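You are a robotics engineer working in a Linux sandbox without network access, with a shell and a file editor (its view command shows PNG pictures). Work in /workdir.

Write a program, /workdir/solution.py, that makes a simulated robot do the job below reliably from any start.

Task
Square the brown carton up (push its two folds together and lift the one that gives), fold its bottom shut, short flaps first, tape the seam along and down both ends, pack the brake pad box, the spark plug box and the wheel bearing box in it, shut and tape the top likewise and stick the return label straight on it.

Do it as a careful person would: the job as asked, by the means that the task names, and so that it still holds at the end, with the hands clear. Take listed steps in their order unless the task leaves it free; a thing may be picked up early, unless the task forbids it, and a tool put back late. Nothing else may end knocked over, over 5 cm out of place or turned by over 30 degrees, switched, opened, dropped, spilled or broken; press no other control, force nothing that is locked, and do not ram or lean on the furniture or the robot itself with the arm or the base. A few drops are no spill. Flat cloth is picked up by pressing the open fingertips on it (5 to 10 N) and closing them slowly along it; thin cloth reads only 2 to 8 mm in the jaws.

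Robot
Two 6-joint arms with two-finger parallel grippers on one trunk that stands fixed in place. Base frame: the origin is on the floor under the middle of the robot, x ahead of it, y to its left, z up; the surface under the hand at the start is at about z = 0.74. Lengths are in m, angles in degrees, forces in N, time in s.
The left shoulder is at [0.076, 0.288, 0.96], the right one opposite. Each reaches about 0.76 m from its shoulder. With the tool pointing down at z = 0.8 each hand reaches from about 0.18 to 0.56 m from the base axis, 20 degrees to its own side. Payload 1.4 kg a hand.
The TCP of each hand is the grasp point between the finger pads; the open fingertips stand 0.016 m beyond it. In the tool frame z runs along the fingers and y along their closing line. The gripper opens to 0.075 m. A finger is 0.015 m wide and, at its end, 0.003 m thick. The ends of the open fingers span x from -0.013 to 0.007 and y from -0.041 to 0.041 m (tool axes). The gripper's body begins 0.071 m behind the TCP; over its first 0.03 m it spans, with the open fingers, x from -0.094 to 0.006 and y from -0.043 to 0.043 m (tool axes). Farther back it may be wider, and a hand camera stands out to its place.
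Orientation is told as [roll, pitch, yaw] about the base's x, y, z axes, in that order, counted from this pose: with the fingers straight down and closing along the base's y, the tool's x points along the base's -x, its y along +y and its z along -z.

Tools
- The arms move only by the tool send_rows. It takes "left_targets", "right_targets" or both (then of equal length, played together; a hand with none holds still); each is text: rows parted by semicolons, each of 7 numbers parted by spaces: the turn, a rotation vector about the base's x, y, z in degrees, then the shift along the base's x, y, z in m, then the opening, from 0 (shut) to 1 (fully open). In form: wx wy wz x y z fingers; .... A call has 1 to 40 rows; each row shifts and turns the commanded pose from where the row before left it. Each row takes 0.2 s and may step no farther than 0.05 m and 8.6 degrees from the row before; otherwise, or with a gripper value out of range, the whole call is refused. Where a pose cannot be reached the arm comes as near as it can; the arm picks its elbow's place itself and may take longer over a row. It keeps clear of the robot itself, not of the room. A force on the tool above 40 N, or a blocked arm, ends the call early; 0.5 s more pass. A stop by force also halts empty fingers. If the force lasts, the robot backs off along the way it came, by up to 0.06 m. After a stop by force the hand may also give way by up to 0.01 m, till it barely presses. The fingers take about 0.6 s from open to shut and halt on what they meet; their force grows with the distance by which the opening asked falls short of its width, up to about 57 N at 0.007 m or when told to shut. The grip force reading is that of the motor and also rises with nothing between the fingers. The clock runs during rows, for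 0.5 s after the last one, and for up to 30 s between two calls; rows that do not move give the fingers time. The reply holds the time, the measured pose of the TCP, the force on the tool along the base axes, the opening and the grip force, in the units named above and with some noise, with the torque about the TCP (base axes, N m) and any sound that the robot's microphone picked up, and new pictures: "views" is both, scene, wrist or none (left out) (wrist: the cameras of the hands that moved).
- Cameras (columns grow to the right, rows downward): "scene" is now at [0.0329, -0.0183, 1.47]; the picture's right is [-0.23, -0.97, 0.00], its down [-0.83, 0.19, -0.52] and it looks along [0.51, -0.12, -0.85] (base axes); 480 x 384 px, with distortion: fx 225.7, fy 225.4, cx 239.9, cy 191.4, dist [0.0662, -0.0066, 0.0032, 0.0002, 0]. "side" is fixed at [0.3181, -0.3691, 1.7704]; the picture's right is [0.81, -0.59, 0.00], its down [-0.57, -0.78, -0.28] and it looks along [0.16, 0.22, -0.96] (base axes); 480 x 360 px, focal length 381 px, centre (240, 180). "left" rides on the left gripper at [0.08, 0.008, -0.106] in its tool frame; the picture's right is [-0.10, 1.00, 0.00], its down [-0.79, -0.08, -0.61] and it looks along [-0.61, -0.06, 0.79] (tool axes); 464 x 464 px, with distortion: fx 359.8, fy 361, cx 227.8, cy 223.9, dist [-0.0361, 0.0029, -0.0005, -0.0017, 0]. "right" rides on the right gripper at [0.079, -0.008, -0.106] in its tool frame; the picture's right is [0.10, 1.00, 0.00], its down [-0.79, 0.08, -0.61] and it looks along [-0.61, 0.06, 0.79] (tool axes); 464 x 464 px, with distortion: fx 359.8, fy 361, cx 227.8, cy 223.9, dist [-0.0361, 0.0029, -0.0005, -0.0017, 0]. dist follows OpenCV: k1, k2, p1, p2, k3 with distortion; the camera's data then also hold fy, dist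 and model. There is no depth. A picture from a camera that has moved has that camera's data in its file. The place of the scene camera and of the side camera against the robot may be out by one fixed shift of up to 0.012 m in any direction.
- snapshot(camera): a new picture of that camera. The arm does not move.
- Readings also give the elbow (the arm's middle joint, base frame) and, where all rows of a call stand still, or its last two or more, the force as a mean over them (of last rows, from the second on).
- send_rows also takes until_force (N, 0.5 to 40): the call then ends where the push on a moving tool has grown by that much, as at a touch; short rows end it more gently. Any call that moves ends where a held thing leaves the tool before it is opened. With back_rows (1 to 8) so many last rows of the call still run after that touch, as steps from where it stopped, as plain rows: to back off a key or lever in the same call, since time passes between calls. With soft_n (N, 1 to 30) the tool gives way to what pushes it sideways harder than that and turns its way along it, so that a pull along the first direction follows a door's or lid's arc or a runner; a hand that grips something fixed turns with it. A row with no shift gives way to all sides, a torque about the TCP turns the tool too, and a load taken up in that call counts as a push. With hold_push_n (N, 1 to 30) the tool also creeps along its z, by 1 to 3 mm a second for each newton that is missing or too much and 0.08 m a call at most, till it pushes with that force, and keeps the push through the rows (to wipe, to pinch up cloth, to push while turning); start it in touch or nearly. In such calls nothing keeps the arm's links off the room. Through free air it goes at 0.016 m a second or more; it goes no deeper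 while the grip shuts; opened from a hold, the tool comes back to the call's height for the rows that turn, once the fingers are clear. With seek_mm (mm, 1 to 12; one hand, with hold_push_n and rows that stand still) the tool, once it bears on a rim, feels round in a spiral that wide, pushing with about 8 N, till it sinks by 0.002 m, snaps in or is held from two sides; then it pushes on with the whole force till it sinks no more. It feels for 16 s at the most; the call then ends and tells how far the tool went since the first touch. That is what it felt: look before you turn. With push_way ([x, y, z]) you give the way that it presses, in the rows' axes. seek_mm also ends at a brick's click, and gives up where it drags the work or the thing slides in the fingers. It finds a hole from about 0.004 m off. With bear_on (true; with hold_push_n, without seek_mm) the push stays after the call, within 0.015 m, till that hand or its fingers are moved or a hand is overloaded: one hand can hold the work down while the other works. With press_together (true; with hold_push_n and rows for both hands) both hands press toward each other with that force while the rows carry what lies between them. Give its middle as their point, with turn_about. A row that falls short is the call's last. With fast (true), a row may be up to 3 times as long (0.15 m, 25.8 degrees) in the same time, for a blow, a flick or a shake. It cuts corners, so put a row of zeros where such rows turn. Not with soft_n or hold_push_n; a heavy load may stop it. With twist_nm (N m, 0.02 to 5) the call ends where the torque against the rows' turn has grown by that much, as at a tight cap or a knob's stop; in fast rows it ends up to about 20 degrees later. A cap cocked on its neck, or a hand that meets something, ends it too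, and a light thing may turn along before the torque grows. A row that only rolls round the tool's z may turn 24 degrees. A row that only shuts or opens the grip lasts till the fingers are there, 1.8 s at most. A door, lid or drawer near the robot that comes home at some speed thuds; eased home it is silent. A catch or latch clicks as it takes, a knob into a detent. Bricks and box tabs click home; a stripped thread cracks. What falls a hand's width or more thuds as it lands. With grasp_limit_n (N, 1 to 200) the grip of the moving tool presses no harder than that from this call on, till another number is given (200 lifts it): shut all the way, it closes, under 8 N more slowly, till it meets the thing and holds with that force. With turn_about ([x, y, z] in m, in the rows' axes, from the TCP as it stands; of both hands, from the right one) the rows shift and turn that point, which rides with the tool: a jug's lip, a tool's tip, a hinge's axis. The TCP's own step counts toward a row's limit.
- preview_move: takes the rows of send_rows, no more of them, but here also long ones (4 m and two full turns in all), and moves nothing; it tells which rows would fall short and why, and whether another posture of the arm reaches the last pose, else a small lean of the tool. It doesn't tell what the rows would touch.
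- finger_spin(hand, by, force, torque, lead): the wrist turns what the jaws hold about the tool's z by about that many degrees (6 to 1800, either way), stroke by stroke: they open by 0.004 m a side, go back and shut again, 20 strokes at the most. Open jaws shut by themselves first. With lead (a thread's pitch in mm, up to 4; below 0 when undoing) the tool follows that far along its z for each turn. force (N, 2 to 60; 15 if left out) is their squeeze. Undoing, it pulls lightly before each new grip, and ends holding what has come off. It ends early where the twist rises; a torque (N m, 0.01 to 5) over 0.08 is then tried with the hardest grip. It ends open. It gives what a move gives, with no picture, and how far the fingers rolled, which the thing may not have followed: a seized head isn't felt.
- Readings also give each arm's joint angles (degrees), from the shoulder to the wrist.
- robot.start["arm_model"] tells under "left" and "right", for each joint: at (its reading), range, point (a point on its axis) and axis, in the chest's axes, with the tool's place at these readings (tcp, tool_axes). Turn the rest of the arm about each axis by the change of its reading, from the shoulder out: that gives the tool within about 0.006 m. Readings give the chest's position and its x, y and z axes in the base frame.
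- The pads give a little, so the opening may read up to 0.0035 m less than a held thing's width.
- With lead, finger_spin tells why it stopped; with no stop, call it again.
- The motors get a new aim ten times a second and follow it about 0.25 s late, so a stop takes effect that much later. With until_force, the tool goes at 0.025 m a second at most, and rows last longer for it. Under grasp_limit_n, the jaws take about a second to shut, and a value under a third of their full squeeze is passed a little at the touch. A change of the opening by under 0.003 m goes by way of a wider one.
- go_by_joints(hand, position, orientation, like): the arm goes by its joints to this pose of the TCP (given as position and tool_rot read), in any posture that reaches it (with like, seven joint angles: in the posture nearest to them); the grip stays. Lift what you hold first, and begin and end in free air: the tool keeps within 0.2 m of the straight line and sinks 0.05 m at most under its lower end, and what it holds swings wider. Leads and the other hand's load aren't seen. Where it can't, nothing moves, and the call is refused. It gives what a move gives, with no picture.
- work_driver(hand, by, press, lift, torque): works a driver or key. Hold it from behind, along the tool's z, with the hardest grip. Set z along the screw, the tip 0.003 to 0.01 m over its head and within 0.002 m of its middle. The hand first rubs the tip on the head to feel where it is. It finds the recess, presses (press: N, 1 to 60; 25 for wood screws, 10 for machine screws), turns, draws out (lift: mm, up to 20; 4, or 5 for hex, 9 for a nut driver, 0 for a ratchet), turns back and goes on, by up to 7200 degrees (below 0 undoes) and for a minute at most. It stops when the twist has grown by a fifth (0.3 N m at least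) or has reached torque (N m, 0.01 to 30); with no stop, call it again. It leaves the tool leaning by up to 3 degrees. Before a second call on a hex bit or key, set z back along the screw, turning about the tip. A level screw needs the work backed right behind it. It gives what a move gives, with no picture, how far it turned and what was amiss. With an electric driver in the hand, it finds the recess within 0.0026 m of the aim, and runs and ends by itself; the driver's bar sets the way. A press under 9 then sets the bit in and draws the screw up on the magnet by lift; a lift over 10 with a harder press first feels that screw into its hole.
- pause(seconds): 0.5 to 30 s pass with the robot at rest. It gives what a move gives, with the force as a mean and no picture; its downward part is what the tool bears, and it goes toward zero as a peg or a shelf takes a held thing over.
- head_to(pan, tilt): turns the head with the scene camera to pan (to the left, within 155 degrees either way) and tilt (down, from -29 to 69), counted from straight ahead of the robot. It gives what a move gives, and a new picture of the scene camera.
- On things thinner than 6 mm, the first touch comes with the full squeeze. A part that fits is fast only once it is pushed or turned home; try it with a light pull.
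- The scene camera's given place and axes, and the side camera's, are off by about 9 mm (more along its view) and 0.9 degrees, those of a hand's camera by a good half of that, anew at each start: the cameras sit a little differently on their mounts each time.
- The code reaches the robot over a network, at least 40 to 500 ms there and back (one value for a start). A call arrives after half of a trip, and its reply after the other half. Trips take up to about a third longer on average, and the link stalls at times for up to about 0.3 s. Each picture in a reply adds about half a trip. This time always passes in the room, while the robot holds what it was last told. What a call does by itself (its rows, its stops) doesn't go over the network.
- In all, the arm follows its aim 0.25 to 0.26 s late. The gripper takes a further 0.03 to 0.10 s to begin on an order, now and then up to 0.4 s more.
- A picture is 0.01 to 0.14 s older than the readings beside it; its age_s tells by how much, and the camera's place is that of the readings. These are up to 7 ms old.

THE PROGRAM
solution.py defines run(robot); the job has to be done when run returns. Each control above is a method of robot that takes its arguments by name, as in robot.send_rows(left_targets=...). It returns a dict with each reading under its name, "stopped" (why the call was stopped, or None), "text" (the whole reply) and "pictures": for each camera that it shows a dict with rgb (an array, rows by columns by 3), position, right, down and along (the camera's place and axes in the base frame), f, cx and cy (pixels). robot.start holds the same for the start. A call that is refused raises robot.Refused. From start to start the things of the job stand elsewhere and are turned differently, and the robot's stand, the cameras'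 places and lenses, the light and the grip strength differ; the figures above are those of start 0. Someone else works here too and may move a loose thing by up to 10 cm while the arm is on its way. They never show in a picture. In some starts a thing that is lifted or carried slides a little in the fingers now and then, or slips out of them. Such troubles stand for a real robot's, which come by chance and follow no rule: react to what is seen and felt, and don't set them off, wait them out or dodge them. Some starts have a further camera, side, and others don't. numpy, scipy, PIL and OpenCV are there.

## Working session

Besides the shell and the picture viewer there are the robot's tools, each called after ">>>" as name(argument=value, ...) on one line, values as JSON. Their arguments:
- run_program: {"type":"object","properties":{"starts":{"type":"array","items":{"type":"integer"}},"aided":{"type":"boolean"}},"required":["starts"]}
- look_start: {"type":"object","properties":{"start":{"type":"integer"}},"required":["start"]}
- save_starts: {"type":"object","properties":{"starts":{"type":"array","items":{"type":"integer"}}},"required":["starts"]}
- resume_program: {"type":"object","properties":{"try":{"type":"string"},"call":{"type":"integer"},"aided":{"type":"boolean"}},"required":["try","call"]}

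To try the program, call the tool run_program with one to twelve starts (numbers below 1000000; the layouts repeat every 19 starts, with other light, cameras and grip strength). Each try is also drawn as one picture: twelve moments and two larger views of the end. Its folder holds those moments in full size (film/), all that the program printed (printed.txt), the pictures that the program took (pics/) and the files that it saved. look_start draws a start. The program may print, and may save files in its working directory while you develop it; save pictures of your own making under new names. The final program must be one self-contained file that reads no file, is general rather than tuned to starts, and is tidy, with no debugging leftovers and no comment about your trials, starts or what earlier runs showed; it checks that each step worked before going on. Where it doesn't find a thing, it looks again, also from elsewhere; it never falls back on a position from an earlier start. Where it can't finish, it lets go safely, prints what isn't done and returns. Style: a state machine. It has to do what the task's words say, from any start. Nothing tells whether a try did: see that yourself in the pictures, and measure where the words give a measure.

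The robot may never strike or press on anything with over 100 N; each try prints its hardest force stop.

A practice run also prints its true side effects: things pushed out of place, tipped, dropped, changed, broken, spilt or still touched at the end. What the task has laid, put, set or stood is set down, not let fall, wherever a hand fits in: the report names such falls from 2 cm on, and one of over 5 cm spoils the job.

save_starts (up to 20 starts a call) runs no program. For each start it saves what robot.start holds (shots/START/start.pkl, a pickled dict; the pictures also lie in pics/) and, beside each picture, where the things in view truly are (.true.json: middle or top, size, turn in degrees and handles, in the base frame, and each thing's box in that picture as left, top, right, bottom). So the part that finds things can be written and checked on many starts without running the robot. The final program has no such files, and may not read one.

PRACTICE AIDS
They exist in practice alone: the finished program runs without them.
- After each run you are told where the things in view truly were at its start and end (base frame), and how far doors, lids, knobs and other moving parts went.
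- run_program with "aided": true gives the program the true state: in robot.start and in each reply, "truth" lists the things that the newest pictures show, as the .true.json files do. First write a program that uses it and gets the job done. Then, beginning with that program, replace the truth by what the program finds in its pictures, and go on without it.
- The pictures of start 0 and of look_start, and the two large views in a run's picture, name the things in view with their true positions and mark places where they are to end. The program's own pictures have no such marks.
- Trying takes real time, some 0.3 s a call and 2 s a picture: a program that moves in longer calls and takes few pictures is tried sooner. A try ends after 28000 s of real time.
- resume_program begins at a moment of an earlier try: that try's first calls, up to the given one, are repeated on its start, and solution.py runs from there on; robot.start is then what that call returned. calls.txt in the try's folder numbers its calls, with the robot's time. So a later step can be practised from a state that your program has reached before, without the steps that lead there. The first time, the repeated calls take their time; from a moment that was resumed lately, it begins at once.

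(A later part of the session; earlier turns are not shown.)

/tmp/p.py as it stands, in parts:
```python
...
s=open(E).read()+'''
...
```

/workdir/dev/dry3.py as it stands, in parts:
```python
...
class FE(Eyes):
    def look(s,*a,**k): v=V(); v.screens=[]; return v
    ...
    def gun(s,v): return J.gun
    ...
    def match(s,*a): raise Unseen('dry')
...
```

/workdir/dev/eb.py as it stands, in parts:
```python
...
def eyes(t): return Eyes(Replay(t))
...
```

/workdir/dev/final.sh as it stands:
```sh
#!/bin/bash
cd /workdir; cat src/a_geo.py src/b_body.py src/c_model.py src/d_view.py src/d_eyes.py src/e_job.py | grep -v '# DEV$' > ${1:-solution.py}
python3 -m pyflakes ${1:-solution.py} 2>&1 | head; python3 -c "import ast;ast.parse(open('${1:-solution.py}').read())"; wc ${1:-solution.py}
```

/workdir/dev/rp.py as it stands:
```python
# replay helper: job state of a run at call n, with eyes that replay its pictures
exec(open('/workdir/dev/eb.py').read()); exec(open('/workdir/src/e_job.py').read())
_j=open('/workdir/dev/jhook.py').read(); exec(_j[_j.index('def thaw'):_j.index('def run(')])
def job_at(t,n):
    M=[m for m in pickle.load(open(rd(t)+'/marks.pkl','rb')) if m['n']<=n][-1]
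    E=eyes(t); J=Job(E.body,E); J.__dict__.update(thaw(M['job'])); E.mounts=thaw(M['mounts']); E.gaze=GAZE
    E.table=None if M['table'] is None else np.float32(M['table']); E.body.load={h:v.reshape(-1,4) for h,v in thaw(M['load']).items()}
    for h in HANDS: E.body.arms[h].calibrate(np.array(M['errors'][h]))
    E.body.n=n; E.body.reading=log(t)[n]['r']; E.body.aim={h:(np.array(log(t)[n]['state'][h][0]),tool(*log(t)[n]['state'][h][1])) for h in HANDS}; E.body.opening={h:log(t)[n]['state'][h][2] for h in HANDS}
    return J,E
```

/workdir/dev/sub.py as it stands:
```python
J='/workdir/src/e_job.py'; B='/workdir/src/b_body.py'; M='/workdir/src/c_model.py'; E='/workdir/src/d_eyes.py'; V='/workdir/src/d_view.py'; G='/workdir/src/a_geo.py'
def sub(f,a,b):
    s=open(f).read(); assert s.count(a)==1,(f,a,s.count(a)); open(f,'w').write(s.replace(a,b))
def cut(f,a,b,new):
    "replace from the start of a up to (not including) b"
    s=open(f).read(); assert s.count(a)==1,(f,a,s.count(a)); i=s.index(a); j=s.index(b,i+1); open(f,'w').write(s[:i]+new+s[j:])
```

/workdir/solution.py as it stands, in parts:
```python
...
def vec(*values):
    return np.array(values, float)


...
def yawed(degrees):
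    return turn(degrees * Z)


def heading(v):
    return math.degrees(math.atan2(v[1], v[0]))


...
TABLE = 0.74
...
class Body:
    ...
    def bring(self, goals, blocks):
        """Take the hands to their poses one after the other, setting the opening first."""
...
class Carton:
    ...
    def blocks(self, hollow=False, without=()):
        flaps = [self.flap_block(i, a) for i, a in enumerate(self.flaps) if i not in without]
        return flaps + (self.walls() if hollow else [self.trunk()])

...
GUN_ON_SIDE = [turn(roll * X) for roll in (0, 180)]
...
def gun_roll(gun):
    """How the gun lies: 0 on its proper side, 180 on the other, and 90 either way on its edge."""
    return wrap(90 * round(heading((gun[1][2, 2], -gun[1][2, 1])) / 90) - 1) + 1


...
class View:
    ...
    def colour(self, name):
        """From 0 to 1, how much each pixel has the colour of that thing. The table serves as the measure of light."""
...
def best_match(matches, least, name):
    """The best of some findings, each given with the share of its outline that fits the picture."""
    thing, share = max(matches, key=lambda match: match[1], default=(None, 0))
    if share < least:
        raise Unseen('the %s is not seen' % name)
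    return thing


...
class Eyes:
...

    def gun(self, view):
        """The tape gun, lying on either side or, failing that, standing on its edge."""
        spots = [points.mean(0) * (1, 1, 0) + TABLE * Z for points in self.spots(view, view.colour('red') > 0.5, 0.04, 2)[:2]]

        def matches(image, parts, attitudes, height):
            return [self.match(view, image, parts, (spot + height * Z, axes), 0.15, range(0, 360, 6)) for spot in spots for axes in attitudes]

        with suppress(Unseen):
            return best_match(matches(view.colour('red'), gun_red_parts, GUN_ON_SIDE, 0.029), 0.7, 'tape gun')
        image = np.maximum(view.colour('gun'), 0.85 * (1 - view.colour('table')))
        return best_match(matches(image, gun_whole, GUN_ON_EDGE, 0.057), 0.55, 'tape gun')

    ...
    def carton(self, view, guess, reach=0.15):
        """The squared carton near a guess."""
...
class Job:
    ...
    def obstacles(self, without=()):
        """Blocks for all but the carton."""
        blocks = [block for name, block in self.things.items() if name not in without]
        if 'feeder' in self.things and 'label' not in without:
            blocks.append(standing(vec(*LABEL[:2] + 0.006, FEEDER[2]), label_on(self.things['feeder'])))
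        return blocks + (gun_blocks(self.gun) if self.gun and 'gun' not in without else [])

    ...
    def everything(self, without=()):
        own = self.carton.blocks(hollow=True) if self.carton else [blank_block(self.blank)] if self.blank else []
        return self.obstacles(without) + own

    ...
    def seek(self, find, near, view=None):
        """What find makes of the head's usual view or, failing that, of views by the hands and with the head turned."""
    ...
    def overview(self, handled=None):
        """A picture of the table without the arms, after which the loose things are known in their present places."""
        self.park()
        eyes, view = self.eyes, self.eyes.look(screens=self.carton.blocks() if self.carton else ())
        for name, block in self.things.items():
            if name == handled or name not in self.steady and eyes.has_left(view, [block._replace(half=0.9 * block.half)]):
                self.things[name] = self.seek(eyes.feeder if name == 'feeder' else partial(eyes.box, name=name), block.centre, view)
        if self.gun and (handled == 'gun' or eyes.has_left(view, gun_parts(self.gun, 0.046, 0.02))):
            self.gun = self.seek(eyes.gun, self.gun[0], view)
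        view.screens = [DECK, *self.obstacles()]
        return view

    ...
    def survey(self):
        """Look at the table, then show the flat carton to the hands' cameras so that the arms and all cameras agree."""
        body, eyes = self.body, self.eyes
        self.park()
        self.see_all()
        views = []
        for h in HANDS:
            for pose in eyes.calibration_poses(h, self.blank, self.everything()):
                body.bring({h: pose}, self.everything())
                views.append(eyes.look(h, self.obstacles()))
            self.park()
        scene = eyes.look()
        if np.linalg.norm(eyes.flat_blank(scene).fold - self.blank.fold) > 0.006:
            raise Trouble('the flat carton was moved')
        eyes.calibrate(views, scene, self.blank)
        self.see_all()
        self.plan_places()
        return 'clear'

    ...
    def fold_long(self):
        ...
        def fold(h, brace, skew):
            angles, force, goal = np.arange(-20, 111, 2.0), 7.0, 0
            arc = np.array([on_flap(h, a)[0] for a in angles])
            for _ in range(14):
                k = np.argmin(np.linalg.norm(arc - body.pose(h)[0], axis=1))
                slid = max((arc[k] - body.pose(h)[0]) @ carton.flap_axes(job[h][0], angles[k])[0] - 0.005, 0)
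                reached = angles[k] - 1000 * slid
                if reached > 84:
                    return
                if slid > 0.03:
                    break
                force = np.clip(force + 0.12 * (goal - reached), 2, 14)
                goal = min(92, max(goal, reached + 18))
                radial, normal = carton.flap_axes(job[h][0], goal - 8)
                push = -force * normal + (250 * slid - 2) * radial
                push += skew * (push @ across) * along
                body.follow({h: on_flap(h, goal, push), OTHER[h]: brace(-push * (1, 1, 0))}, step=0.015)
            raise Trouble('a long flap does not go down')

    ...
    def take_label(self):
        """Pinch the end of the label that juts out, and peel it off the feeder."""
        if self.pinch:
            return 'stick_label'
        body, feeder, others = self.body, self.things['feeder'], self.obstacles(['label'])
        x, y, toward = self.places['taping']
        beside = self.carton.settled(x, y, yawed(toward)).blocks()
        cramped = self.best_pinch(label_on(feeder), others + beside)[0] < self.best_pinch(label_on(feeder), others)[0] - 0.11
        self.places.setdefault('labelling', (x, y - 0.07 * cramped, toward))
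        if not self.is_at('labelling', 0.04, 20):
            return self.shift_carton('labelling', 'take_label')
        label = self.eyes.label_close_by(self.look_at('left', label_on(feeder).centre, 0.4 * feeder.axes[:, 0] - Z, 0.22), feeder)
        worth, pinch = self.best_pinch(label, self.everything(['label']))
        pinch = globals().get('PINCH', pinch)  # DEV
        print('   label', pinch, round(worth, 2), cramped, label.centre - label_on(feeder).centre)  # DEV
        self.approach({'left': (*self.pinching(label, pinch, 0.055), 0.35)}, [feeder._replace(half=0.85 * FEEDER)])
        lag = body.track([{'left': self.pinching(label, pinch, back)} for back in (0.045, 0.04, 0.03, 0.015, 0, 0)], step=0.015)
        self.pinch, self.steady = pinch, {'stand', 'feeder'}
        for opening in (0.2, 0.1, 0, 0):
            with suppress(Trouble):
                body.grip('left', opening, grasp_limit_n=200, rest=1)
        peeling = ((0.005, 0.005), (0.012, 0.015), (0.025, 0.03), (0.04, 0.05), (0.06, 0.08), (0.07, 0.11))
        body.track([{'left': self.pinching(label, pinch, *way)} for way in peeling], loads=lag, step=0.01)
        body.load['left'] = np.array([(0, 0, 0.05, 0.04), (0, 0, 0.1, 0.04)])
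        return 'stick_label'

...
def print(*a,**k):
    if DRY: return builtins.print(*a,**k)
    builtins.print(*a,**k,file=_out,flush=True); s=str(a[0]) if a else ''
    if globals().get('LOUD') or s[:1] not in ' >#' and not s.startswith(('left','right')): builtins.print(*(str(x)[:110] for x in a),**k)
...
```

```bash
cd /workdir; cat > /tmp/e5.py <<'EOF'
exec(open('/workdir/dev/sub.py').read())
sub(J,'''                body.bring({h: pose}, self.everything())
                views.append(eyes.look(h, self.obstacles()))
''','''                with suppress(Trouble):
                    body.bring({h: pose}, self.everything())
                    views.append(eyes.look(h, self.obstacles()))
''')
sub(E,'''    def gun(self, view):
        """The tape gun, lying on either side or, failing that, standing on its edge."""''','''    def gun(self, view, guess=None):
        """The tape gun, lying where it is expected or anywhere on either side or, failing that, standing on its edge."""''')
sub(E,'''        with suppress(Unseen):
            return best_match(matches(view.colour('red'), gun_red_parts, GUN_ON_SIDE, 0.029), 0.7, 'tape gun')
''','''        lying = matches(view.colour('red'), gun_red_parts, GUN_ON_SIDE, 0.029)
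        if guess and spots:
            expected = vec(*guess[0][:2], TABLE + 0.029), yawed(heading(guess[1][:, 0]))
            lying.append(self.match(view, view.colour('red'), gun_red_parts, expected, 0.025, range(-9, 10, 3)))
        with suppress(Unseen):
            return best_match(lying, 0.7, 'tape gun')
''')
sub(J,'''self.gun = self.seek(eyes.gun, self.gun[0], view)''','''self.gun = self.seek(partial(eyes.gun, guess=self.gun), self.gun[0], view)''')
sub(J,'''                if reached > 84:
''','''                if reached > np.interp(force, (10, 14), (84, 73)):
''')
EOF
python3 /tmp/e5.py; dev/final.sh 2>&1 | tail -1; cat > /tmp/t6.py <<'EOF'
exec(open('/workdir/dev/rp.py').read())
for t,n,m in (('112_start1026',650,649),('112_start1043',611,610),('111_start1016',486,481),('111_start1023',267,262),('108_start84',223,217)):
    J,E=job_at(t,m); v=look(E,n,'scene'); v.screens=J.carton.blocks()
    g=E.gun(v,J.gun or J.gun_place); print(t,g[0].round(3),round(heading(g[1][:,0])),gun_roll(g))
import ast,re
src=open('/workdir/solution.py').read(); T=ast.parse(src)
names={n.name for n in ast.walk(T) if isinstance(n,(ast.FunctionDef,ast.ClassDef))}|{t.id for n in T.body if isinstance(n,ast.Assign) for t in ast.walk(n) if isinstance(t,ast.Name) and isinstance(t.ctx,ast.Store)}|{(a.asname or a.name) for n in T.body if isinstance(n,(ast.Import,ast.ImportFrom)) for a in n.names}
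print('unused',[n for n in names if len(re.findall(r'\b%s\b'%n,src))<2])
print([l.strip()[:90] for l in src.split('\n') if 'print(' in l or 'open(' in l or 'truth' in l or 'DEV' in l or ('#' in l and '-----' not in l)])
G={}; exec(compile(src,'s','exec'),G); import builtins,symtable
def walk(s):
    for y in s.get_symbols():
        if y.is_global() and y.is_referenced() and y.get_name() not in G and not hasattr(builtins,y.get_name()): print('UNDEFINED',y.get_name(),s.get_name())
    for c in s.get_children(): walk(c)
walk(symtable.symtable(src,'s','exec'))
EOF
(timeout 90 python3 dev/dry3.py 10 | tail -1 | cut -c1-80 & python3 /tmp/t6.py; wait); head -32 solution.py; rm -rf src_113; cp -r src src_113
```

```text
  2440  17078 138680 solution.py
112_start1026 [ 0.377 -0.642  0.769] 35 0.0
112_start1043 [ 0.356 -0.668  0.769] 29 0.0
111_start1016 [ 0.595 -0.403  0.769] 123 0.0
111_start1023 [ 0.688 -0.509  0.797] 71 -90.0
108_start84 [ 0.641 -0.513  0.797] 155 90.0
unused ['reduce']
["print('The tape on the %s is not seen all along the seam and down both ends.' % self.face)", "print('The label lies %.0f degrees off the seam.' % wrap(heading(label.axes[:, 0]) - headi", "print('Trouble in %s: %s.' % (state, trouble))", 'print(\'Not done: everything from the step "%s" on, at the %s of the carton.\' % (self.inter']
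UNDEFINED a top
UNDEFINED w top
UNDEFINED u top
UNDEFINED roll top
UNDEFINED pitch top
UNDEFINED side top
UNDEFINED h top
UNDEFINED station top
UNDEFINED lean top
import math
import re
from collections import Counter, namedtuple
from contextlib import suppress
from functools import partial, reduce

import cv2
import numpy as np
from scipy.optimize import least_squares
from scipy.spatial.transform import Rotation

X, Y, Z = np.eye(3)
HANDS = ('left', 'right')
SIDE = {'left': 1, 'right': -1}
OTHER = {'left': 'right', 'right': 'left'}
DOWN = np.diag([-1.0, 1.0, -1.0])
TIP = 0.016


# ---------------------------------------------------------------- geometry

def vec(*values):
    return np.array(values, float)


def unit(v):
    return v / np.linalg.norm(v, axis=-1, keepdims=True)


def turn(degrees):
    """The rotation matrix of a rotation vector given in degrees."""
    return Rotation.from_rotvec(np.radians(degrees)).as_matrix()
Traceback (most recent call last):
  File "/workdir/dev/dry3.py", line 79, in <module>
    for L in sys.argv[1].split(','): setup(int(L)); go(int(L),stop=sys.argv[2:])
                                                    ~~^^^^^^^^^^^^^^^^^^^^^^^^^^
  File "/workdir/dev/dry3.py", line 70, in go
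    try: new=getattr(J,state)()
             ~~~~~~~~~~~~~~~~^^
  File "<string>", line 665, in take_gun
  File "<string>", line 584, in see_gun
  File "<string>", line 83, in overview
  File "<string>", line 68, in seek
TypeError: FE.gun() got an unexpected keyword argument 'guess'
```

```bash
cd /workdir; sed -i 's/from functools import partial, reduce/from functools import partial/' src/a_geo.py; sed -i '1i """Erect, tape, pack and label a return carton with two arms, as a state machine (see Job)."""' src/a_geo.py; sed -i -E 's/def gun\((s|self), ?(v|view)\)/def gun(\1,\2,guess=None)/' dev/dry*.py; grep -n "def gun(" dev/dry*.py | cut -c1-120; grep -c "reduce" src/*.py; dev/final.sh 2>&1 | tail -1; timeout 90 python3 dev/dry3.py 10 | tail -1 | cut -c1-80; python3 -c "
import importlib.util as u; s=u.spec_from_file_location('s','solution.py'); m=u.module_from_spec(s); s.loader.exec_module(m); print(m.run, m.__doc__)"; cp solution.py final_113.py
```

```text
dev/dry3.py:40:    def gun(s,v,guess=None): return J.gun
src/a_geo.py:0
src/b_body.py:0
src/c_model.py:0
src/d_eyes.py:0
src/d_view.py:0
src/e_job.py:0
  2441  17094 138767 solution.py
10 | wx 0.39 | done | 33s | rows | 3893 | {} | stand_up {'left limit': -0.5} | c
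<function run at 0x7f0c4a312980> Erect, tape, pack and label a return carton with two arms, as a state machine (see Job).
```

>>> run_program(starts=[1047,1048,1050,1053,1054,1055,1056,1057,1060,1061,1063,1064], aided=false)

```text
start 1047: the program ran to its end; ended at 1267 s after 645 calls; force stops 0; side effects: none; picture: runs/113_start1047/film.png
truly, at the start (base frame, m): brown carton middle [0.428, -0.23, 0.742], turned -92.0 degrees; brake pad box middle [0.274, 0.161, 0.757], turned -53.0 degrees; brown carton inside top [0.383, -0.228, 0.828], turned -92.0 degrees; spark plug box middle [0.357, -0.002, 0.753], turned -14.0 degrees; wheel bearing box middle [0.382, 0.144, 0.752], turned -52.0 degrees; return label middle [0.487, 0.093, 0.815], turned -87.0 degrees; brown carton left bottom flap middle [0.339, -0.192, 0.749], turned to 0.0 degrees (shut 90.0, open 0.0); brown carton front bottom flap middle [0.334, -0.227, 0.742], turned to 0.0 degrees (shut 90.0, open 0.0); brown carton left wall middle [0.429, -0.195, 0.749], turned to 2.0 degrees (shut 90.0, open 0.0); brown carton back bottom flap middle [0.329, -0.397, 0.752], turned to 0.0 degrees (shut 90.0, open 0.0); brown carton back wall middle [0.423, -0.399, 0.752], turned to 178.0 degrees (shut 90.0, open 0.0); brown carton left top flap middle [0.519, -0.197, 0.749], turned to 0.0 degrees (shut 90.0, open 0.0); brown carton front top flap middle [0.522, -0.232, 0.742], turned to 0.0 degrees (shut 90.0, open 0.0); brown carton back top flap middle [0.517, -0.402, 0.752], turned to 0.0 degrees (shut 90.0, open 0.0); leaflet middle [0.69, -0.224, 0.873], turned -92.0 degrees; label feeder middle [0.513, 0.095, 0.777], turned -87.0 degrees
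truly, at the end (base frame, m): brake pad box middle [0.408, -0.25, 0.764], turned 123.0 degrees; brown carton inside top [0.399, -0.194, 0.748], turned -56.0 degrees; spark plug box middle [0.476, -0.213, 0.76], turned -55.0 degrees; wheel bearing box middle [0.42, -0.248, 0.793], turned -56.0 degrees; return label middle [0.442, -0.17, 0.845], turned -146.0 degrees; brown carton back wall middle [0.331, -0.248, 0.792], turned to 92.3 degrees (shut 90.0, open 0.0); brown carton back top flap middle [0.367, -0.224, 0.843], turned to 89.9 degrees (shut 90.0, open 0.0); red tape gun middle [0.481, -0.64, 0.769], turned -8.0 degrees
truly, parts that move: brown carton left bottom flap turns from 90 (shut) to 0 (open) degrees: 0 at the start, 0 to 172 on the way, 89.7 at the end; brown carton front bottom flap turns from 90 (shut) to 0 (open) degrees: 0 at the start, -1.5 to 90.5 on the way, 90 at the end; brown carton left wall turns from 90 (shut) to 0 (open) degrees: 2 at the start, 2 to 135 on the way, 87.7 at the end; brown carton back bottom flap turns from 90 (shut) to 0 (open) degrees: 0 at the start, -13.6 to 90.3 on the way, 90 at the end; brown carton back wall turns from 90 (shut) to 0 (open) degrees: 178 at the start, 45 to 178 on the way, 92.3 at the end; brown carton left top flap turns from 90 (shut) to 0 (open) degrees: 0 at the start, 0 to 172 on the way, 92.9 at the end; brown carton front top flap turns from 90 (shut) to 0 (open) degrees: 0 at the start, -15.9 to 90.3 on the way, 90.2 at the end; brown carton back top flap turns from 90 (shut) to 0 (open) degrees: 0 at the start, -0.4 to 90.6 on the way, 89.9 at the end
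Trouble in pack: a move was cut short: stopped in row 9 (left hand): the held thing left the tool; the commanded pose is now the measured one.
The label lies -0 degrees off the seam.

start 1048: the program ran to its end; ended at 1240 s after 650 calls; force stops 0; side effects: none; picture: runs/113_start1048/film.png
truly, at the start (base frame, m): brown carton middle [0.46, -0.21, 0.742], turned -90.0 degrees; brake pad box middle [0.412, 0.026, 0.757], turned -8.0 degrees; brown carton inside top [0.415, -0.21, 0.828], turned -90.0 degrees; spark plug box middle [0.346, 0.133, 0.753], turned 139.0 degrees; wheel bearing box middle [0.501, 0.193, 0.752], turned 81.0 degrees; return label middle [0.585, 0.04, 0.815], turned -90.0 degrees; brown carton left bottom flap middle [0.37, -0.175, 0.749], turned to 0.0 degrees (shut 90.0, open 0.0); brown carton front bottom flap middle [0.366, -0.21, 0.742], turned to 0.0 degrees (shut 90.0, open 0.0); brown carton left wall middle [0.46, -0.175, 0.749], turned to 2.0 degrees (shut 90.0, open 0.0); brown carton back bottom flap middle [0.366, -0.38, 0.752], turned to 0.0 degrees (shut 90.0, open 0.0); brown carton back wall middle [0.46, -0.38, 0.752], turned to 178.0 degrees (shut 90.0, open 0.0); brown carton left top flap middle [0.55, -0.175, 0.749], turned to 0.0 degrees (shut 90.0, open 0.0); brown carton front top flap middle [0.554, -0.21, 0.742], turned to 0.0 degrees (shut 90.0, open 0.0); brown carton back top flap middle [0.554, -0.38, 0.752], turned to 0.0 degrees (shut 90.0, open 0.0); label feeder middle [0.611, 0.04, 0.777], turned -90.0 degrees
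truly, at the end (base frame, m): brown carton middle [0.508, -0.163, 0.792], turned -65.0 degrees; brake pad box middle [0.427, -0.265, 0.764], turned -63.0 degrees; brown carton inside top [0.429, -0.199, 0.748], turned -65.0 degrees; spark plug box middle [0.496, -0.231, 0.76], turned 115.0 degrees; wheel bearing box middle [0.439, -0.263, 0.793], turned 25.0 degrees; return label middle [0.469, -0.193, 0.845], turned -153.0 degrees; brown carton back wall middle [0.353, -0.242, 0.792], turned to 92.2 degrees (shut 90.0, open 0.0); red tape gun middle [0.488, -0.625, 0.769], turned 12.0 degrees; brown carton back top flap middle [0.392, -0.224, 0.843], turned to 89.9 degrees (shut 90.0, open 0.0)
truly, parts that move: brown carton left bottom flap turns from 90 (shut) to 0 (open) degrees: 0 at the start, 0 to 172 on the way, 89.7 at the end; brown carton front bottom flap turns from 90 (shut) to 0 (open) degrees: 0 at the start, -1.5 to 90.6 on the way, 90 at the end; brown carton left wall turns from 90 (shut) to 0 (open) degrees: 2 at the start, 2 to 135 on the way, 87.8 at the end; brown carton back bottom flap turns from 90 (shut) to 0 (open) degrees: 0 at the start, -13 to 90.4 on the way, 90 at the end; brown carton back wall turns from 90 (shut) to 0 (open) degrees: 178 at the start, 45 to 178 on the way, 92.2 at the end; brown carton left top flap turns from 90 (shut) to 0 (open) degrees: 0 at the start, 0 to 172 on the way, 92.7 at the end; brown carton front top flap turns from 90 (shut) to 0 (open) degrees: 0 at the start, -12.1 to 90.3 on the way, 90.2 at the end; brown carton back top flap turns from 90 (shut) to 0 (open) degrees: 0 at the start, -1.7 to 90.6 on the way, 89.9 at the end
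Trouble in stick_label: the thing that the hands came for has been moved.
The label lies 1 degrees off the seam.

start 1050: the program ran to its end; ended at 1722 s after 898 calls; force stops 0; side effects: none; picture: runs/113_start1050/film.png
truly, at the start (base frame, m): brown carton middle [0.475, -0.131, 0.742], turned -92.0 degrees; brake pad box middle [0.388, 0.066, 0.757], turned -92.0 degrees; brown carton inside top [0.43, -0.13, 0.828], turned -92.0 degrees; spark plug box middle [0.406, 0.234, 0.753], turned 169.0 degrees; wheel bearing box middle [0.521, 0.213, 0.752], turned 134.0 degrees; return label middle [0.48, 0.088, 0.815], turned -105.0 degrees; label feeder middle [0.505, 0.081, 0.777], turned -105.0 degrees; brown carton left bottom flap middle [0.386, -0.094, 0.749], turned to 0.0 degrees (shut 90.0, open 0.0); brown carton front bottom flap middle [0.381, -0.129, 0.742], turned to 0.0 degrees (shut 90.0, open 0.0); brown carton back bottom flap middle [0.376, -0.298, 0.752], turned to 0.0 degrees (shut 90.0, open 0.0); brown carton left wall middle [0.476, -0.096, 0.749], turned to 2.0 degrees (shut 90.0, open 0.0); brown carton back wall middle [0.47, -0.301, 0.752], turned to 178.0 degrees (shut 90.0, open 0.0); brown carton left top flap middle [0.566, -0.099, 0.749], turned to 0.0 degrees (shut 90.0, open 0.0); brown carton front top flap middle [0.569, -0.134, 0.742], turned to 0.0 degrees (shut 90.0, open 0.0); brown carton back top flap middle [0.564, -0.304, 0.752], turned to 0.0 degrees (shut 90.0, open 0.0)
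truly, at the end (base frame, m): brown carton middle [0.488, -0.141, 0.792], turned -54.0 degrees; brake pad box middle [0.427, -0.256, 0.764], turned 128.0 degrees; brown carton inside top [0.417, -0.192, 0.748], turned -54.0 degrees; spark plug box middle [0.493, -0.211, 0.76], turned 128.0 degrees; wheel bearing box middle [0.438, -0.253, 0.793], turned 125.0 degrees; return label middle [0.454, -0.172, 0.845], turned -144.0 degrees; brown carton back wall middle [0.351, -0.247, 0.792], turned to 92.2 degrees (shut 90.0, open 0.0); brown carton back top flap middle [0.386, -0.222, 0.843], turned to 89.9 degrees (shut 90.0, open 0.0); red tape gun middle [0.523, -0.516, 0.769], turned 4.0 degrees
truly, parts that move: brown carton left bottom flap turns from 90 (shut) to 0 (open) degrees: 0 at the start, 0 to 172 on the way, 89.7 at the end; brown carton front bottom flap turns from 90 (shut) to 0 (open) degrees: 0 at the start, -1.5 to 90.4 on the way, 90 at the end; brown carton back bottom flap turns from 90 (shut) to 0 (open) degrees: 0 at the start, -15 to 90.4 on the way, 90 at the end; brown carton left wall turns from 90 (shut) to 0 (open) degrees: 2 at the start, 2 to 135 on the way, 87.8 at the end; brown carton back wall turns from 90 (shut) to 0 (open) degrees: 178 at the start, 45 to 178 on the way, 92.2 at the end; brown carton left top flap turns from 90 (shut) to 0 (open) degrees: 0 at the start, 0 to 172 on the way, 93.9 at the end; brown carton front top flap turns from 90 (shut) to 0 (open) degrees: 0 at the start, -12.1 to 90.3 on the way, 90.2 at the end; brown carton back top flap turns from 90 (shut) to 0 (open) degrees: 0 at the start, 0 to 90.6 on the way, 89.9 at the end
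Trouble in clear: a move was cut short: stopped in row 1 (left hand): the held thing left the tool; the commanded pose is now the measured one.
Trouble in tape: a move was cut short: stopped in row 15 (right hand): the held thing left the tool; the commanded pose is now the measured one.
Trouble in pack: the hand missed the brake box.
The label lies -1 degrees off the seam.

start 1053: the program ran to its end; ended at 1454 s after 662 calls; force stops 0; side effects: none; picture: runs/113_start1053/film.png
truly, at the start (base frame, m): brown carton middle [0.458, -0.1, 0.742], turned -86.0 degrees; brake pad box middle [0.36, 0.302, 0.757], turned 61.0 degrees; brown carton inside top [0.414, -0.104, 0.828], turned -86.0 degrees; spark plug box middle [0.486, 0.095, 0.753], turned 81.0 degrees; wheel bearing box middle [0.501, 0.352, 0.752], turned -76.0 degrees; return label middle [0.609, 0.167, 0.815], turned -84.0 degrees; brown carton left bottom flap middle [0.366, -0.072, 0.749], turned to 0.0 degrees (shut 90.0, open 0.0); brown carton front bottom flap middle [0.365, -0.107, 0.742], turned to 0.0 degrees (shut 90.0, open 0.0); brown carton left wall middle [0.456, -0.065, 0.749], turned to 2.0 degrees (shut 90.0, open 0.0); brown carton back bottom flap middle [0.377, -0.277, 0.752], turned to 0.0 degrees (shut 90.0, open 0.0); label feeder middle [0.635, 0.17, 0.777], turned -84.0 degrees; brown carton back wall middle [0.471, -0.27, 0.752], turned to 178.0 degrees (shut 90.0, open 0.0); brown carton left top flap middle [0.545, -0.059, 0.749], turned to 0.0 degrees (shut 90.0, open 0.0); brown carton front top flap middle [0.552, -0.093, 0.742], turned to 0.0 degrees (shut 90.0, open 0.0); brown carton back top flap middle [0.564, -0.263, 0.752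], turned to 0.0 degrees (shut 90.0, open 0.0)
truly, at the end (base frame, m): brake pad box middle [0.407, -0.264, 0.764], turned -60.0 degrees; brown carton inside top [0.404, -0.209, 0.748], turned -58.0 degrees; spark plug box middle [0.476, -0.231, 0.76], turned 121.0 degrees; wheel bearing box middle [0.422, -0.261, 0.793], turned -59.0 degrees; return label middle [0.447, -0.192, 0.845], turned -148.0 degrees; brown carton back wall middle [0.334, -0.26, 0.792], turned to 92.3 degrees (shut 90.0, open 0.0); brown carton back top flap middle [0.37, -0.238, 0.843], turned to 89.9 degrees (shut 90.0, open 0.0)
truly, parts that move: brown carton left bottom flap turns from 90 (shut) to 0 (open) degrees: 0 at the start, 0 to 172 on the way, 89.7 at the end; brown carton front bottom flap turns from 90 (shut) to 0 (open) degrees: 0 at the start, -1.5 to 90.7 on the way, 90 at the end; brown carton left wall turns from 90 (shut) to 0 (open) degrees: 2 at the start, 2 to 135 on the way, 87.7 at the end; brown carton back bottom flap turns from 90 (shut) to 0 (open) degrees: 0 at the start, -14 to 90.4 on the way, 90 at the end; brown carton back wall turns from 90 (shut) to 0 (open) degrees: 178 at the start, 45 to 178 on the way, 92.3 at the end; brown carton left top flap turns from 90 (shut) to 0 (open) degrees: 0 at the start, 0 to 172 on the way, 93.8 at the end; brown carton front top flap turns from 90 (shut) to 0 (open) degrees: 0 at the start, -19.9 to 90.3 on the way, 90.2 at the end; brown carton back top flap turns from 90 (shut) to 0 (open) degrees: 0 at the start, -0.4 to 90.7 on the way, 89.9 at the end
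Trouble in clear: a move was cut short: stopped in row 3 (left hand): the held thing left the tool; the commanded pose is now the measured one.
Trouble in take_gun: a move was cut short: stopped in row 22 (left hand): the arm was blocked (hand on something outside); the commanded pose is now the measured one.
Trouble in pack: the brake box is not seen.
Trouble in take_gun: a move was cut short: stopped in row 13 (left hand): the arm was blocked (hand on something outside); the commanded pose is now the measured one.
The label lies -1 degrees off the seam.
Trouble in return_gun: a move was cut short: stopped in row 9 (right hand): the held thing left the tool; the commanded pose is now the measured one.

start 1054: the program ran to its end; ended at 1235 s after 613 calls; force stops 0; side effects: none; picture: runs/113_start1054/film.png
truly, at the start (base frame, m): brown carton middle [0.381, -0.05, 0.742], turned -73.0 degrees; brake pad box middle [0.359, 0.217, 0.757], turned 103.0 degrees; brown carton inside top [0.339, -0.063, 0.828], turned -73.0 degrees; spark plug box middle [0.482, 0.168, 0.753], turned -20.0 degrees; wheel bearing box middle [0.496, 0.33, 0.752], turned 87.0 degrees; return label middle [0.624, 0.158, 0.815], turned -75.0 degrees; brown carton left bottom flap middle [0.285, -0.042, 0.749], turned to 0.0 degrees (shut 90.0, open 0.0); brown carton front bottom flap middle [0.291, -0.077, 0.742], turned to 0.0 degrees (shut 90.0, open 0.0); brown carton left wall middle [0.371, -0.016, 0.749], turned to 2.0 degrees (shut 90.0, open 0.0); brown carton back bottom flap middle [0.341, -0.24, 0.752], turned to 0.0 degrees (shut 90.0, open 0.0); brown carton back wall middle [0.431, -0.212, 0.752], turned to 178.0 degrees (shut 90.0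, open 0.0); brown carton left top flap middle [0.457, 0.01, 0.749], turned to 0.0 degrees (shut 90.0, open 0.0); brown carton front top flap middle [0.471, -0.022, 0.742], turned to 0.0 degrees (shut 90.0, open 0.0); brown carton back top flap middle [0.52, -0.185, 0.752], turned to 0.0 degrees (shut 90.0, open 0.0); red tape gun middle [0.507, -0.434, 0.769], turned 26.0 degrees
truly, at the end (base frame, m): brake pad box middle [0.425, -0.241, 0.764], turned 131.0 degrees; spark plug box middle [0.491, -0.19, 0.76], turned -50.0 degrees; wheel bearing box middle [0.435, -0.233, 0.793], turned 40.0 degrees; return label middle [0.453, -0.15, 0.845], turned -138.0 degrees; brown carton back wall middle [0.351, -0.236, 0.792], turned to 88.5 degrees (shut 90.0, open 0.0); brown carton back top flap middle [0.384, -0.209, 0.843], turned to 89.9 degrees (shut 90.0, open 0.0); red tape gun middle [0.506, -0.433, 0.769], turned 28.0 degrees
truly, parts that move: brown carton left bottom flap turns from 90 (shut) to 0 (open) degrees: 0 at the start, 0 to 172 on the way, 89.7 at the end; brown carton front bottom flap turns from 90 (shut) to 0 (open) degrees: 0 at the start, -0.8 to 90.5 on the way, 90 at the end; brown carton left wall turns from 90 (shut) to 0 (open) degrees: 2 at the start, 2 to 135 on the way, 91.5 at the end; brown carton back bottom flap turns from 90 (shut) to 0 (open) degrees: 0 at the start, -13.3 to 90.4 on the way, 90 at the end; brown carton back wall turns from 90 (shut) to 0 (open) degrees: 178 at the start, 45 to 178 on the way, 88.5 at the end; brown carton left top flap turns from 90 (shut) to 0 (open) degrees: 0 at the start, 0 to 172 on the way, 93.1 at the end; brown carton front top flap turns from 90 (shut) to 0 (open) degrees: 0 at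 the start, -11.7 to 90.2 on the way, 90.1 at the end; brown carton back top flap turns from 90 (shut) to 0 (open) degrees: 0 at the start, 0 to 90.3 on the way, 89.9 at the end
The label lies 1 degrees off the seam.

start 1055: the program ran to its end; ended at 1281 s after 640 calls; force stops 0; side effects: none; picture: runs/113_start1055/film.png
truly, at the start (base frame, m): brake pad box middle [0.341, -0.048, 0.757], turned -113.0 degrees; brown carton inside top [0.477, -0.204, 0.828], turned -111.0 degrees; spark plug box middle [0.401, 0.084, 0.753], turned -110.0 degrees; wheel bearing box middle [0.496, 0.215, 0.752], turned 98.0 degrees; return label middle [0.646, 0.079, 0.815], turned -70.0 degrees; brown carton front bottom flap middle [0.431, -0.186, 0.742], turned to 0.0 degrees (shut 90.0, open 0.0); brown carton left bottom flap middle [0.447, -0.155, 0.749], turned to 0.0 degrees (shut 90.0, open 0.0); brown carton back bottom flap middle [0.371, -0.345, 0.752], turned to 0.0 degrees (shut 90.0, open 0.0); brown carton right bottom flap middle [0.362, -0.379, 0.745], turned to -0.0 degrees (shut 90.0, open 0.0); brown carton left wall middle [0.531, -0.187, 0.749], turned to 2.0 degrees (shut 90.0, open 0.0); brown carton back wall middle [0.458, -0.379, 0.752], turned to 178.0 degrees (shut 90.0, open 0.0); brown carton left top flap middle [0.615, -0.219, 0.749], turned to 0.0 degrees (shut 90.0, open 0.0); brown carton front top flap middle [0.606, -0.253, 0.742], turned to 0.0 degrees (shut 90.0, open 0.0); brown carton back top flap middle [0.546, -0.412, 0.752], turned to 0.0 degrees (shut 90.0, open 0.0)
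truly, at the end (base frame, m): brown carton inside top [0.408, -0.191, 0.748], turned -54.0 degrees; spark plug box middle [0.484, -0.214, 0.76], turned -54.0 degrees; wheel bearing box middle [0.43, -0.251, 0.793], turned 127.0 degrees; return label middle [0.45, -0.165, 0.845], turned -143.0 degrees; brown carton back wall middle [0.341, -0.247, 0.792], turned to 92.3 degrees (shut 90.0, open 0.0); brown carton back top flap middle [0.376, -0.222, 0.843], turned to 89.9 degrees (shut 90.0, open 0.0)
truly, parts that move: brown carton front bottom flap turns from 90 (shut) to 0 (open) degrees: 0 at the start, -1.5 to 90.5 on the way, 90 at the end; brown carton left bottom flap turns from 90 (shut) to 0 (open) degrees: 0 at the start, 0 to 172 on the way, 89.7 at the end; brown carton back bottom flap turns from 90 (shut) to 0 (open) degrees: 0 at the start, -13.7 to 90.4 on the way, 90 at the end; brown carton right bottom flap turns from 90 (shut) to 0 (open) degrees: -0 at the start, -0 to 172 on the way, 89.7 at the end; brown carton left wall turns from 90 (shut) to 0 (open) degrees: 2 at the start, 2 to 135 on the way, 87.7 at the end; brown carton back wall turns from 90 (shut) to 0 (open) degrees: 178 at the start, 45 to 178 on the way, 92.3 at the end; brown carton left top flap turns from 90 (shut) to 0 (open) degrees: 0 at the start, 0 to 172 on the way, 93.6 at the end; brown carton front top flap turns from 90 (shut) to 0 (open) degrees: 0 at the start, -17.4 to 90.3 on the way, 90.2 at the end
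The label lies 1 degrees off the seam.

start 1056: the program ran to its end; ended at 1517 s after 787 calls; force stops 0; side effects: none; picture: runs/113_start1056/film.png
truly, at the start (base frame, m): brown carton middle [0.372, -0.117, 0.742], turned -89.0 degrees; brake pad box middle [0.197, 0.098, 0.757], turned -158.0 degrees; brown carton inside top [0.328, -0.117, 0.828], turned -89.0 degrees; spark plug box middle [0.346, 0.095, 0.753], turned -60.0 degrees; wheel bearing box middle [0.341, 0.212, 0.752], turned 74.0 degrees; return label middle [0.494, 0.134, 0.815], turned -94.0 degrees; brown carton left wall middle [0.372, -0.082, 0.749], turned to 2.0 degrees (shut 90.0, open 0.0); brown carton front bottom flap middle [0.278, -0.118, 0.742], turned to 0.0 degrees (shut 90.0, open 0.0); brown carton back wall middle [0.375, -0.287, 0.752], turned to 178.0 degrees (shut 90.0, open 0.0); brown carton left bottom flap middle [0.282, -0.083, 0.749], turned to 0.0 degrees (shut 90.0, open 0.0); brown carton back bottom flap middle [0.282, -0.288, 0.752], turned to 0.0 degrees (shut 90.0, open 0.0); brown carton front top flap middle [0.466, -0.115, 0.742], turned to 0.0 degrees (shut 90.0, open 0.0); brown carton left top flap middle [0.461, -0.08, 0.749], turned to 0.0 degrees (shut 90.0, open 0.0); brown carton back top flap middle [0.469, -0.285, 0.752], turned to 0.0 degrees (shut 90.0, open 0.0); label feeder middle [0.52, 0.132, 0.777], turned -94.0 degrees; leaflet middle [0.645, -0.281, 0.873], turned -88.0 degrees
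truly, at the end (base frame, m): brake pad box middle [0.385, -0.26, 0.764], turned 118.0 degrees; spark plug box middle [0.457, -0.228, 0.76], turned -61.0 degrees; wheel bearing box middle [0.396, -0.258, 0.793], turned 29.0 degrees; return label middle [0.419, -0.185, 0.845], turned -151.0 degrees; red tape gun middle [0.338, -0.5, 0.769], turned 17.0 degrees; brown carton back wall middle [0.307, -0.247, 0.792], turned to 92.3 degrees (shut 90.0, open 0.0); brown carton back top flap middle [0.345, -0.226, 0.843], turned to 89.9 degrees (shut 90.0, open 0.0)
truly, parts that move: brown carton left wall turns from 90 (shut) to 0 (open) degrees: 2 at the start, 2 to 133.4 on the way, 87.7 at the end; brown carton front bottom flap turns from 90 (shut) to 0 (open) degrees: 0 at the start, -1.5 to 90.7 on the way, 90 at the end; brown carton back wall turns from 90 (shut) to 0 (open) degrees: 178 at the start, 46.6 to 178 on the way, 92.3 at the end; brown carton left bottom flap turns from 90 (shut) to 0 (open) degrees: 0 at the start, -1.4 to 172 on the way, 89.7 at the end; brown carton back bottom flap turns from 90 (shut) to 0 (open) degrees: 0 at the start, -19.3 to 90.4 on the way, 90 at the end; brown carton front top flap turns from 90 (shut) to 0 (open) degrees: 0 at the start, -21 to 90.3 on the way, 90.3 at the end; brown carton left top flap turns from 90 (shut) to 0 (open) degrees: 0 at the start, -0.2 to 172 on the way, 92.9 at the end; brown carton back top flap turns from 90 (shut) to 0 (open) degrees: 0 at the start, -1 to 90.6 on the way, 89.9 at the end
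Trouble in clear: a move was cut short: stopped in row 1 (right hand): the held thing left the tool; the commanded pose is now the measured one.
Trouble in tape: a move was cut short: stopped in row 15 (right hand): the held thing left the tool; the commanded pose is now the measured one.
Trouble in tape: the tape gun has moved in the hand.
The label lies -1 degrees off the seam.

start 1057: the program ran to its end; ended at 1936 s after 934 calls; force stops 0; side effects: none; picture: runs/113_start1057/film.png
truly, at the start (base frame, m): brown carton middle [0.358, -0.171, 0.742], turned -95.0 degrees; brake pad box middle [0.252, 0.195, 0.757], turned -88.0 degrees; brown carton inside top [0.314, -0.168, 0.828], turned -95.0 degrees; spark plug box middle [0.276, 0.029, 0.753], turned 32.0 degrees; wheel bearing box middle [0.387, 0.202, 0.752], turned 152.0 degrees; return label middle [0.485, 0.09, 0.815], turned -90.0 degrees; brown carton left wall middle [0.361, -0.136, 0.749], turned to 2.0 degrees (shut 90.0, open 0.0); brown carton left bottom flap middle [0.271, -0.129, 0.749], turned to 0.0 degrees (shut 90.0, open 0.0); brown carton left top flap middle [0.451, -0.144, 0.749], turned to 0.0 degrees (shut 90.0, open 0.0); brown carton front bottom flap middle [0.264, -0.164, 0.742], turned to 0.0 degrees (shut 90.0, open 0.0); brown carton front top flap middle [0.452, -0.179, 0.742], turned to 0.0 degrees (shut 90.0, open 0.0); brown carton back wall middle [0.344, -0.341, 0.752], turned to 178.0 degrees (shut 90.0, open 0.0); label feeder middle [0.511, 0.09, 0.777], turned -90.0 degrees; brown carton back bottom flap middle [0.251, -0.333, 0.752], turned to 0.0 degrees (shut 90.0, open 0.0); brown carton back top flap middle [0.438, -0.348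, 0.752], turned to 0.0 degrees (shut 90.0, open 0.0); leaflet middle [0.754, -0.245, 0.873], turned -90.0 degrees
truly, at the end (base frame, m): brake pad box middle [0.397, -0.247, 0.764], turned -57.0 degrees; brown carton inside top [0.393, -0.186, 0.748], turned -57.0 degrees; spark plug box middle [0.461, -0.213, 0.76], turned 124.0 degrees; wheel bearing box middle [0.408, -0.246, 0.793], turned 122.0 degrees; return label middle [0.432, -0.171, 0.845], turned -146.0 degrees; red tape gun middle [0.374, -0.583, 0.769], turned 11.0 degrees; brown carton back wall middle [0.323, -0.239, 0.792], turned to 92.3 degrees (shut 90.0, open 0.0); brown carton back top flap middle [0.36, -0.215, 0.843], turned to 89.9 degrees (shut 90.0, open 0.0)
truly, parts that move: brown carton left wall turns from 90 (shut) to 0 (open) degrees: 2 at the start, 2 to 135 on the way, 87.7 at the end; brown carton left bottom flap turns from 90 (shut) to 0 (open) degrees: 0 at the start, 0 to 172 on the way, 89.7 at the end; brown carton left top flap turns from 90 (shut) to 0 (open) degrees: 0 at the start, 0 to 172 on the way, 94.1 at the end; brown carton front bottom flap turns from 90 (shut) to 0 (open) degrees: 0 at the start, -1.5 to 90.5 on the way, 90 at the end; brown carton front top flap turns from 90 (shut) to 0 (open) degrees: 0 at the start, -13.4 to 90.3 on the way, 90.3 at the end; brown carton back wall turns from 90 (shut) to 0 (open) degrees: 178 at the start, 45 to 178 on the way, 92.3 at the end; brown carton back bottom flap turns from 90 (shut) to 0 (open) degrees: 0 at the start, -10.4 to 90.4 on the way, 90 at the end; brown carton back top flap turns from 90 (shut) to 0 (open) degrees: 0 at the start, -0.3 to 90.6 on the way, 89.9 at the end
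The tape on the bottom is not seen all along the seam and down both ends.
The tape on the bottom is not seen all along the seam and down both ends.
The tape on the bottom is not seen all along the seam and down both ends.
The label lies 1 degrees off the seam.

start 1060: the program ran to its end; ended at 1384 s after 724 calls; force stops 0; side effects: none; picture: runs/113_start1060/film.png
truly, at the start (base frame, m): brake pad box middle [0.536, 0.193, 0.757], turned 5.0 degrees; brown carton inside top [0.492, -0.166, 0.828], turned -102.0 degrees; spark plug box middle [0.423, 0.07, 0.753], turned -63.0 degrees; wheel bearing box middle [0.332, 0.056, 0.752], turned -83.0 degrees; return label middle [0.539, 0.075, 0.815], turned -103.0 degrees; brown carton back bottom flap middle [0.41, -0.323, 0.752], turned to 0.0 degrees (shut 90.0, open 0.0); brown carton front bottom flap middle [0.444, -0.156, 0.742], turned to 0.0 degrees (shut 90.0, open 0.0); brown carton left bottom flap middle [0.455, -0.123, 0.749], turned to 0.0 degrees (shut 90.0, open 0.0); brown carton back wall middle [0.502, -0.342, 0.752], turned to 178.0 degrees (shut 90.0, open 0.0); brown carton left wall middle [0.543, -0.141, 0.749], turned to 2.0 degrees (shut 90.0, open 0.0); brown carton back top flap middle [0.594, -0.36, 0.752], turned to 0.0 degrees (shut 90.0, open 0.0); brown carton front top flap middle [0.628, -0.194, 0.742], turned to 0.0 degrees (shut 90.0, open 0.0); brown carton left top flap middle [0.631, -0.159, 0.749], turned to 0.0 degrees (shut 90.0, open 0.0); label feeder middle [0.564, 0.07, 0.777], turned -103.0 degrees
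truly, at the end (base frame, m): brown carton middle [0.491, -0.141, 0.792], turned -53.0 degrees; brake pad box middle [0.429, -0.254, 0.764], turned -53.0 degrees; brown carton inside top [0.422, -0.193, 0.748], turned -53.0 degrees; spark plug box middle [0.489, -0.21, 0.76], turned -52.0 degrees; wheel bearing box middle [0.439, -0.244, 0.793], turned -53.0 degrees; return label middle [0.459, -0.176, 0.845], turned -142.0 degrees; brown carton back wall middle [0.353, -0.246, 0.792], turned to 90.3 degrees (shut 90.0, open 0.0); brown carton back top flap middle [0.387, -0.22, 0.843], turned to 89.9 degrees (shut 90.0, open 0.0); red tape gun middle [0.524, -0.598, 0.769], turned 15.0 degrees
truly, parts that move: brown carton back bottom flap turns from 90 (shut) to 0 (open) degrees: 0 at the start, -20.2 to 90.4 on the way, 90 at the end; brown carton front bottom flap turns from 90 (shut) to 0 (open) degrees: 0 at the start, -0.2 to 90.5 on the way, 90 at the end; brown carton left bottom flap turns from 90 (shut) to 0 (open) degrees: 0 at the start, 0 to 172 on the way, 89.7 at the end; brown carton back wall turns from 90 (shut) to 0 (open) degrees: 178 at the start, 45 to 178 on the way, 90.3 at the end; brown carton left wall turns from 90 (shut) to 0 (open) degrees: 2 at the start, 2 to 135 on the way, 89.7 at the end; brown carton back top flap turns from 90 (shut) to 0 (open) degrees: 0 at the start, 0 to 90.5 on the way, 89.9 at the end; brown carton front top flap turns from 90 (shut) to 0 (open) degrees: 0 at the start, -18.5 to 90.3 on the way, 90.2 at the end; brown carton left top flap turns from 90 (shut) to 0 (open) degrees: 0 at the start, 0 to 172 on the way, 93.3 at the end
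Trouble in tape: the tape gun has moved in the hand.
The label lies 1 degrees off the seam.

start 1061: the program ran to its end; ended at 1883 s after 1047 calls; force stops 0; side effects: none; picture: runs/113_start1061/film.png
truly, at the start (base frame, m): brown carton middle [0.298, -0.129, 0.742], turned -89.0 degrees; brake pad box middle [0.262, 0.127, 0.757], turned -100.0 degrees; brown carton inside top [0.254, -0.13, 0.828], turned -89.0 degrees; spark plug box middle [0.351, 0.101, 0.753], turned -76.0 degrees; wheel bearing box middle [0.3, 0.265, 0.752], turned 106.0 degrees; return label middle [0.392, 0.258, 0.815], turned -91.0 degrees; label feeder middle [0.418, 0.257, 0.777], turned -91.0 degrees; brown carton left wall middle [0.298, -0.094, 0.749], turned to 2.0 degrees (shut 90.0, open 0.0); brown carton left top flap middle [0.388, -0.092, 0.749], turned to 0.0 degrees (shut 90.0, open 0.0); brown carton front top flap middle [0.392, -0.127, 0.742], turned to 0.0 degrees (shut 90.0, open 0.0); brown carton left bottom flap middle [0.208, -0.096, 0.749], turned to 0.0 degrees (shut 90.0, open 0.0); brown carton front bottom flap middle [0.205, -0.131, 0.742], turned to 0.0 degrees (shut 90.0, open 0.0); brown carton back wall middle [0.302, -0.299, 0.752], turned to 178.0 degrees (shut 90.0, open 0.0); brown carton back top flap middle [0.396, -0.297, 0.752], turned to 0.0 degrees (shut 90.0, open 0.0); brown carton back bottom flap middle [0.208, -0.301, 0.752], turned to 0.0 degrees (shut 90.0, open 0.0); leaflet middle [0.687, -0.126, 0.873], turned -100.0 degrees
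truly, at the end (base frame, m): brake pad box middle [0.415, -0.259, 0.764], turned -56.0 degrees; spark plug box middle [0.487, -0.222, 0.76], turned -55.0 degrees; wheel bearing box middle [0.429, -0.259, 0.793], turned 123.0 degrees; return label middle [0.45, -0.181, 0.845], turned -147.0 degrees; brown carton back wall middle [0.342, -0.249, 0.792], turned to 91.8 degrees (shut 90.0, open 0.0); red tape gun middle [0.493, -0.524, 0.769], turned 16.0 degrees; brown carton back top flap middle [0.378, -0.225, 0.843], turned to 89.9 degrees (shut 90.0, open 0.0); label feeder middle [0.418, 0.257, 0.777], turned -90.0 degrees
truly, parts that move: brown carton left wall turns from 90 (shut) to 0 (open) degrees: 2 at the start, 2 to 135 on the way, 88.2 at the end; brown carton left top flap turns from 90 (shut) to 0 (open) degrees: 0 at the start, 0 to 172 on the way, 92.4 at the end; brown carton front top flap turns from 90 (shut) to 0 (open) degrees: 0 at the start, -18.5 to 90.3 on the way, 90.3 at the end; brown carton left bottom flap turns from 90 (shut) to 0 (open) degrees: 0 at the start, -1.5 to 172 on the way, 89.7 at the end; brown carton front bottom flap turns from 90 (shut) to 0 (open) degrees: 0 at the start, -1 to 90.4 on the way, 90 at the end; brown carton back wall turns from 90 (shut) to 0 (open) degrees: 178 at the start, 45 to 178 on the way, 91.8 at the end; brown carton back top flap turns from 90 (shut) to 0 (open) degrees: 0 at the start, -0.6 to 90.5 on the way, 89.9 at the end; brown carton back bottom flap turns from 90 (shut) to 0 (open) degrees: 0 at the start, -19.9 to 90.4 on the way, 90 at the end
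Trouble in clear: a move was cut short: stopped in row 8 (left hand): the held thing left the tool; the commanded pose is now the measured one.
The tape on the bottom is not seen all along the seam and down both ends.
Trouble in tape_end: the tape gun has moved in the hand.
The tape on the top is not seen all along the seam and down both ends.
The tape on the top is not seen all along the seam and down both ends.
The label lies -2 degrees off the seam.

start 1063: the program ran to its end; ended at 1448 s after 875 calls; force stops 0; side effects: none; picture: runs/113_start1063/film.png
truly, at the start (base frame, m): brown carton middle [0.463, -0.12, 0.742], turned -85.0 degrees; brake pad box middle [0.399, 0.042, 0.757], turned 2.0 degrees; brown carton inside top [0.418, -0.124, 0.828], turned -85.0 degrees; spark plug box middle [0.508, 0.119, 0.753], turned -89.0 degrees; wheel bearing box middle [0.5, 0.221, 0.752], turned 119.0 degrees; return label middle [0.592, 0.144, 0.815], turned -93.0 degrees; brown carton left bottom flap middle [0.37, -0.093, 0.749], turned to 0.0 degrees (shut 90.0, open 0.0); brown carton front bottom flap middle [0.369, -0.128, 0.742], turned to 0.0 degrees (shut 90.0, open 0.0); brown carton back bottom flap middle [0.384, -0.298, 0.752], turned to 0.0 degrees (shut 90.0, open 0.0); brown carton left wall middle [0.46, -0.085, 0.749], turned to 2.0 degrees (shut 90.0, open 0.0); brown carton back wall middle [0.477, -0.29, 0.752], turned to 178.0 degrees (shut 90.0, open 0.0); brown carton left top flap middle [0.549, -0.078, 0.749], turned to 0.0 degrees (shut 90.0, open 0.0); brown carton front top flap middle [0.556, -0.112, 0.742], turned to 0.0 degrees (shut 90.0, open 0.0); brown carton back top flap middle [0.571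, -0.282, 0.752], turned to 0.0 degrees (shut 90.0, open 0.0)
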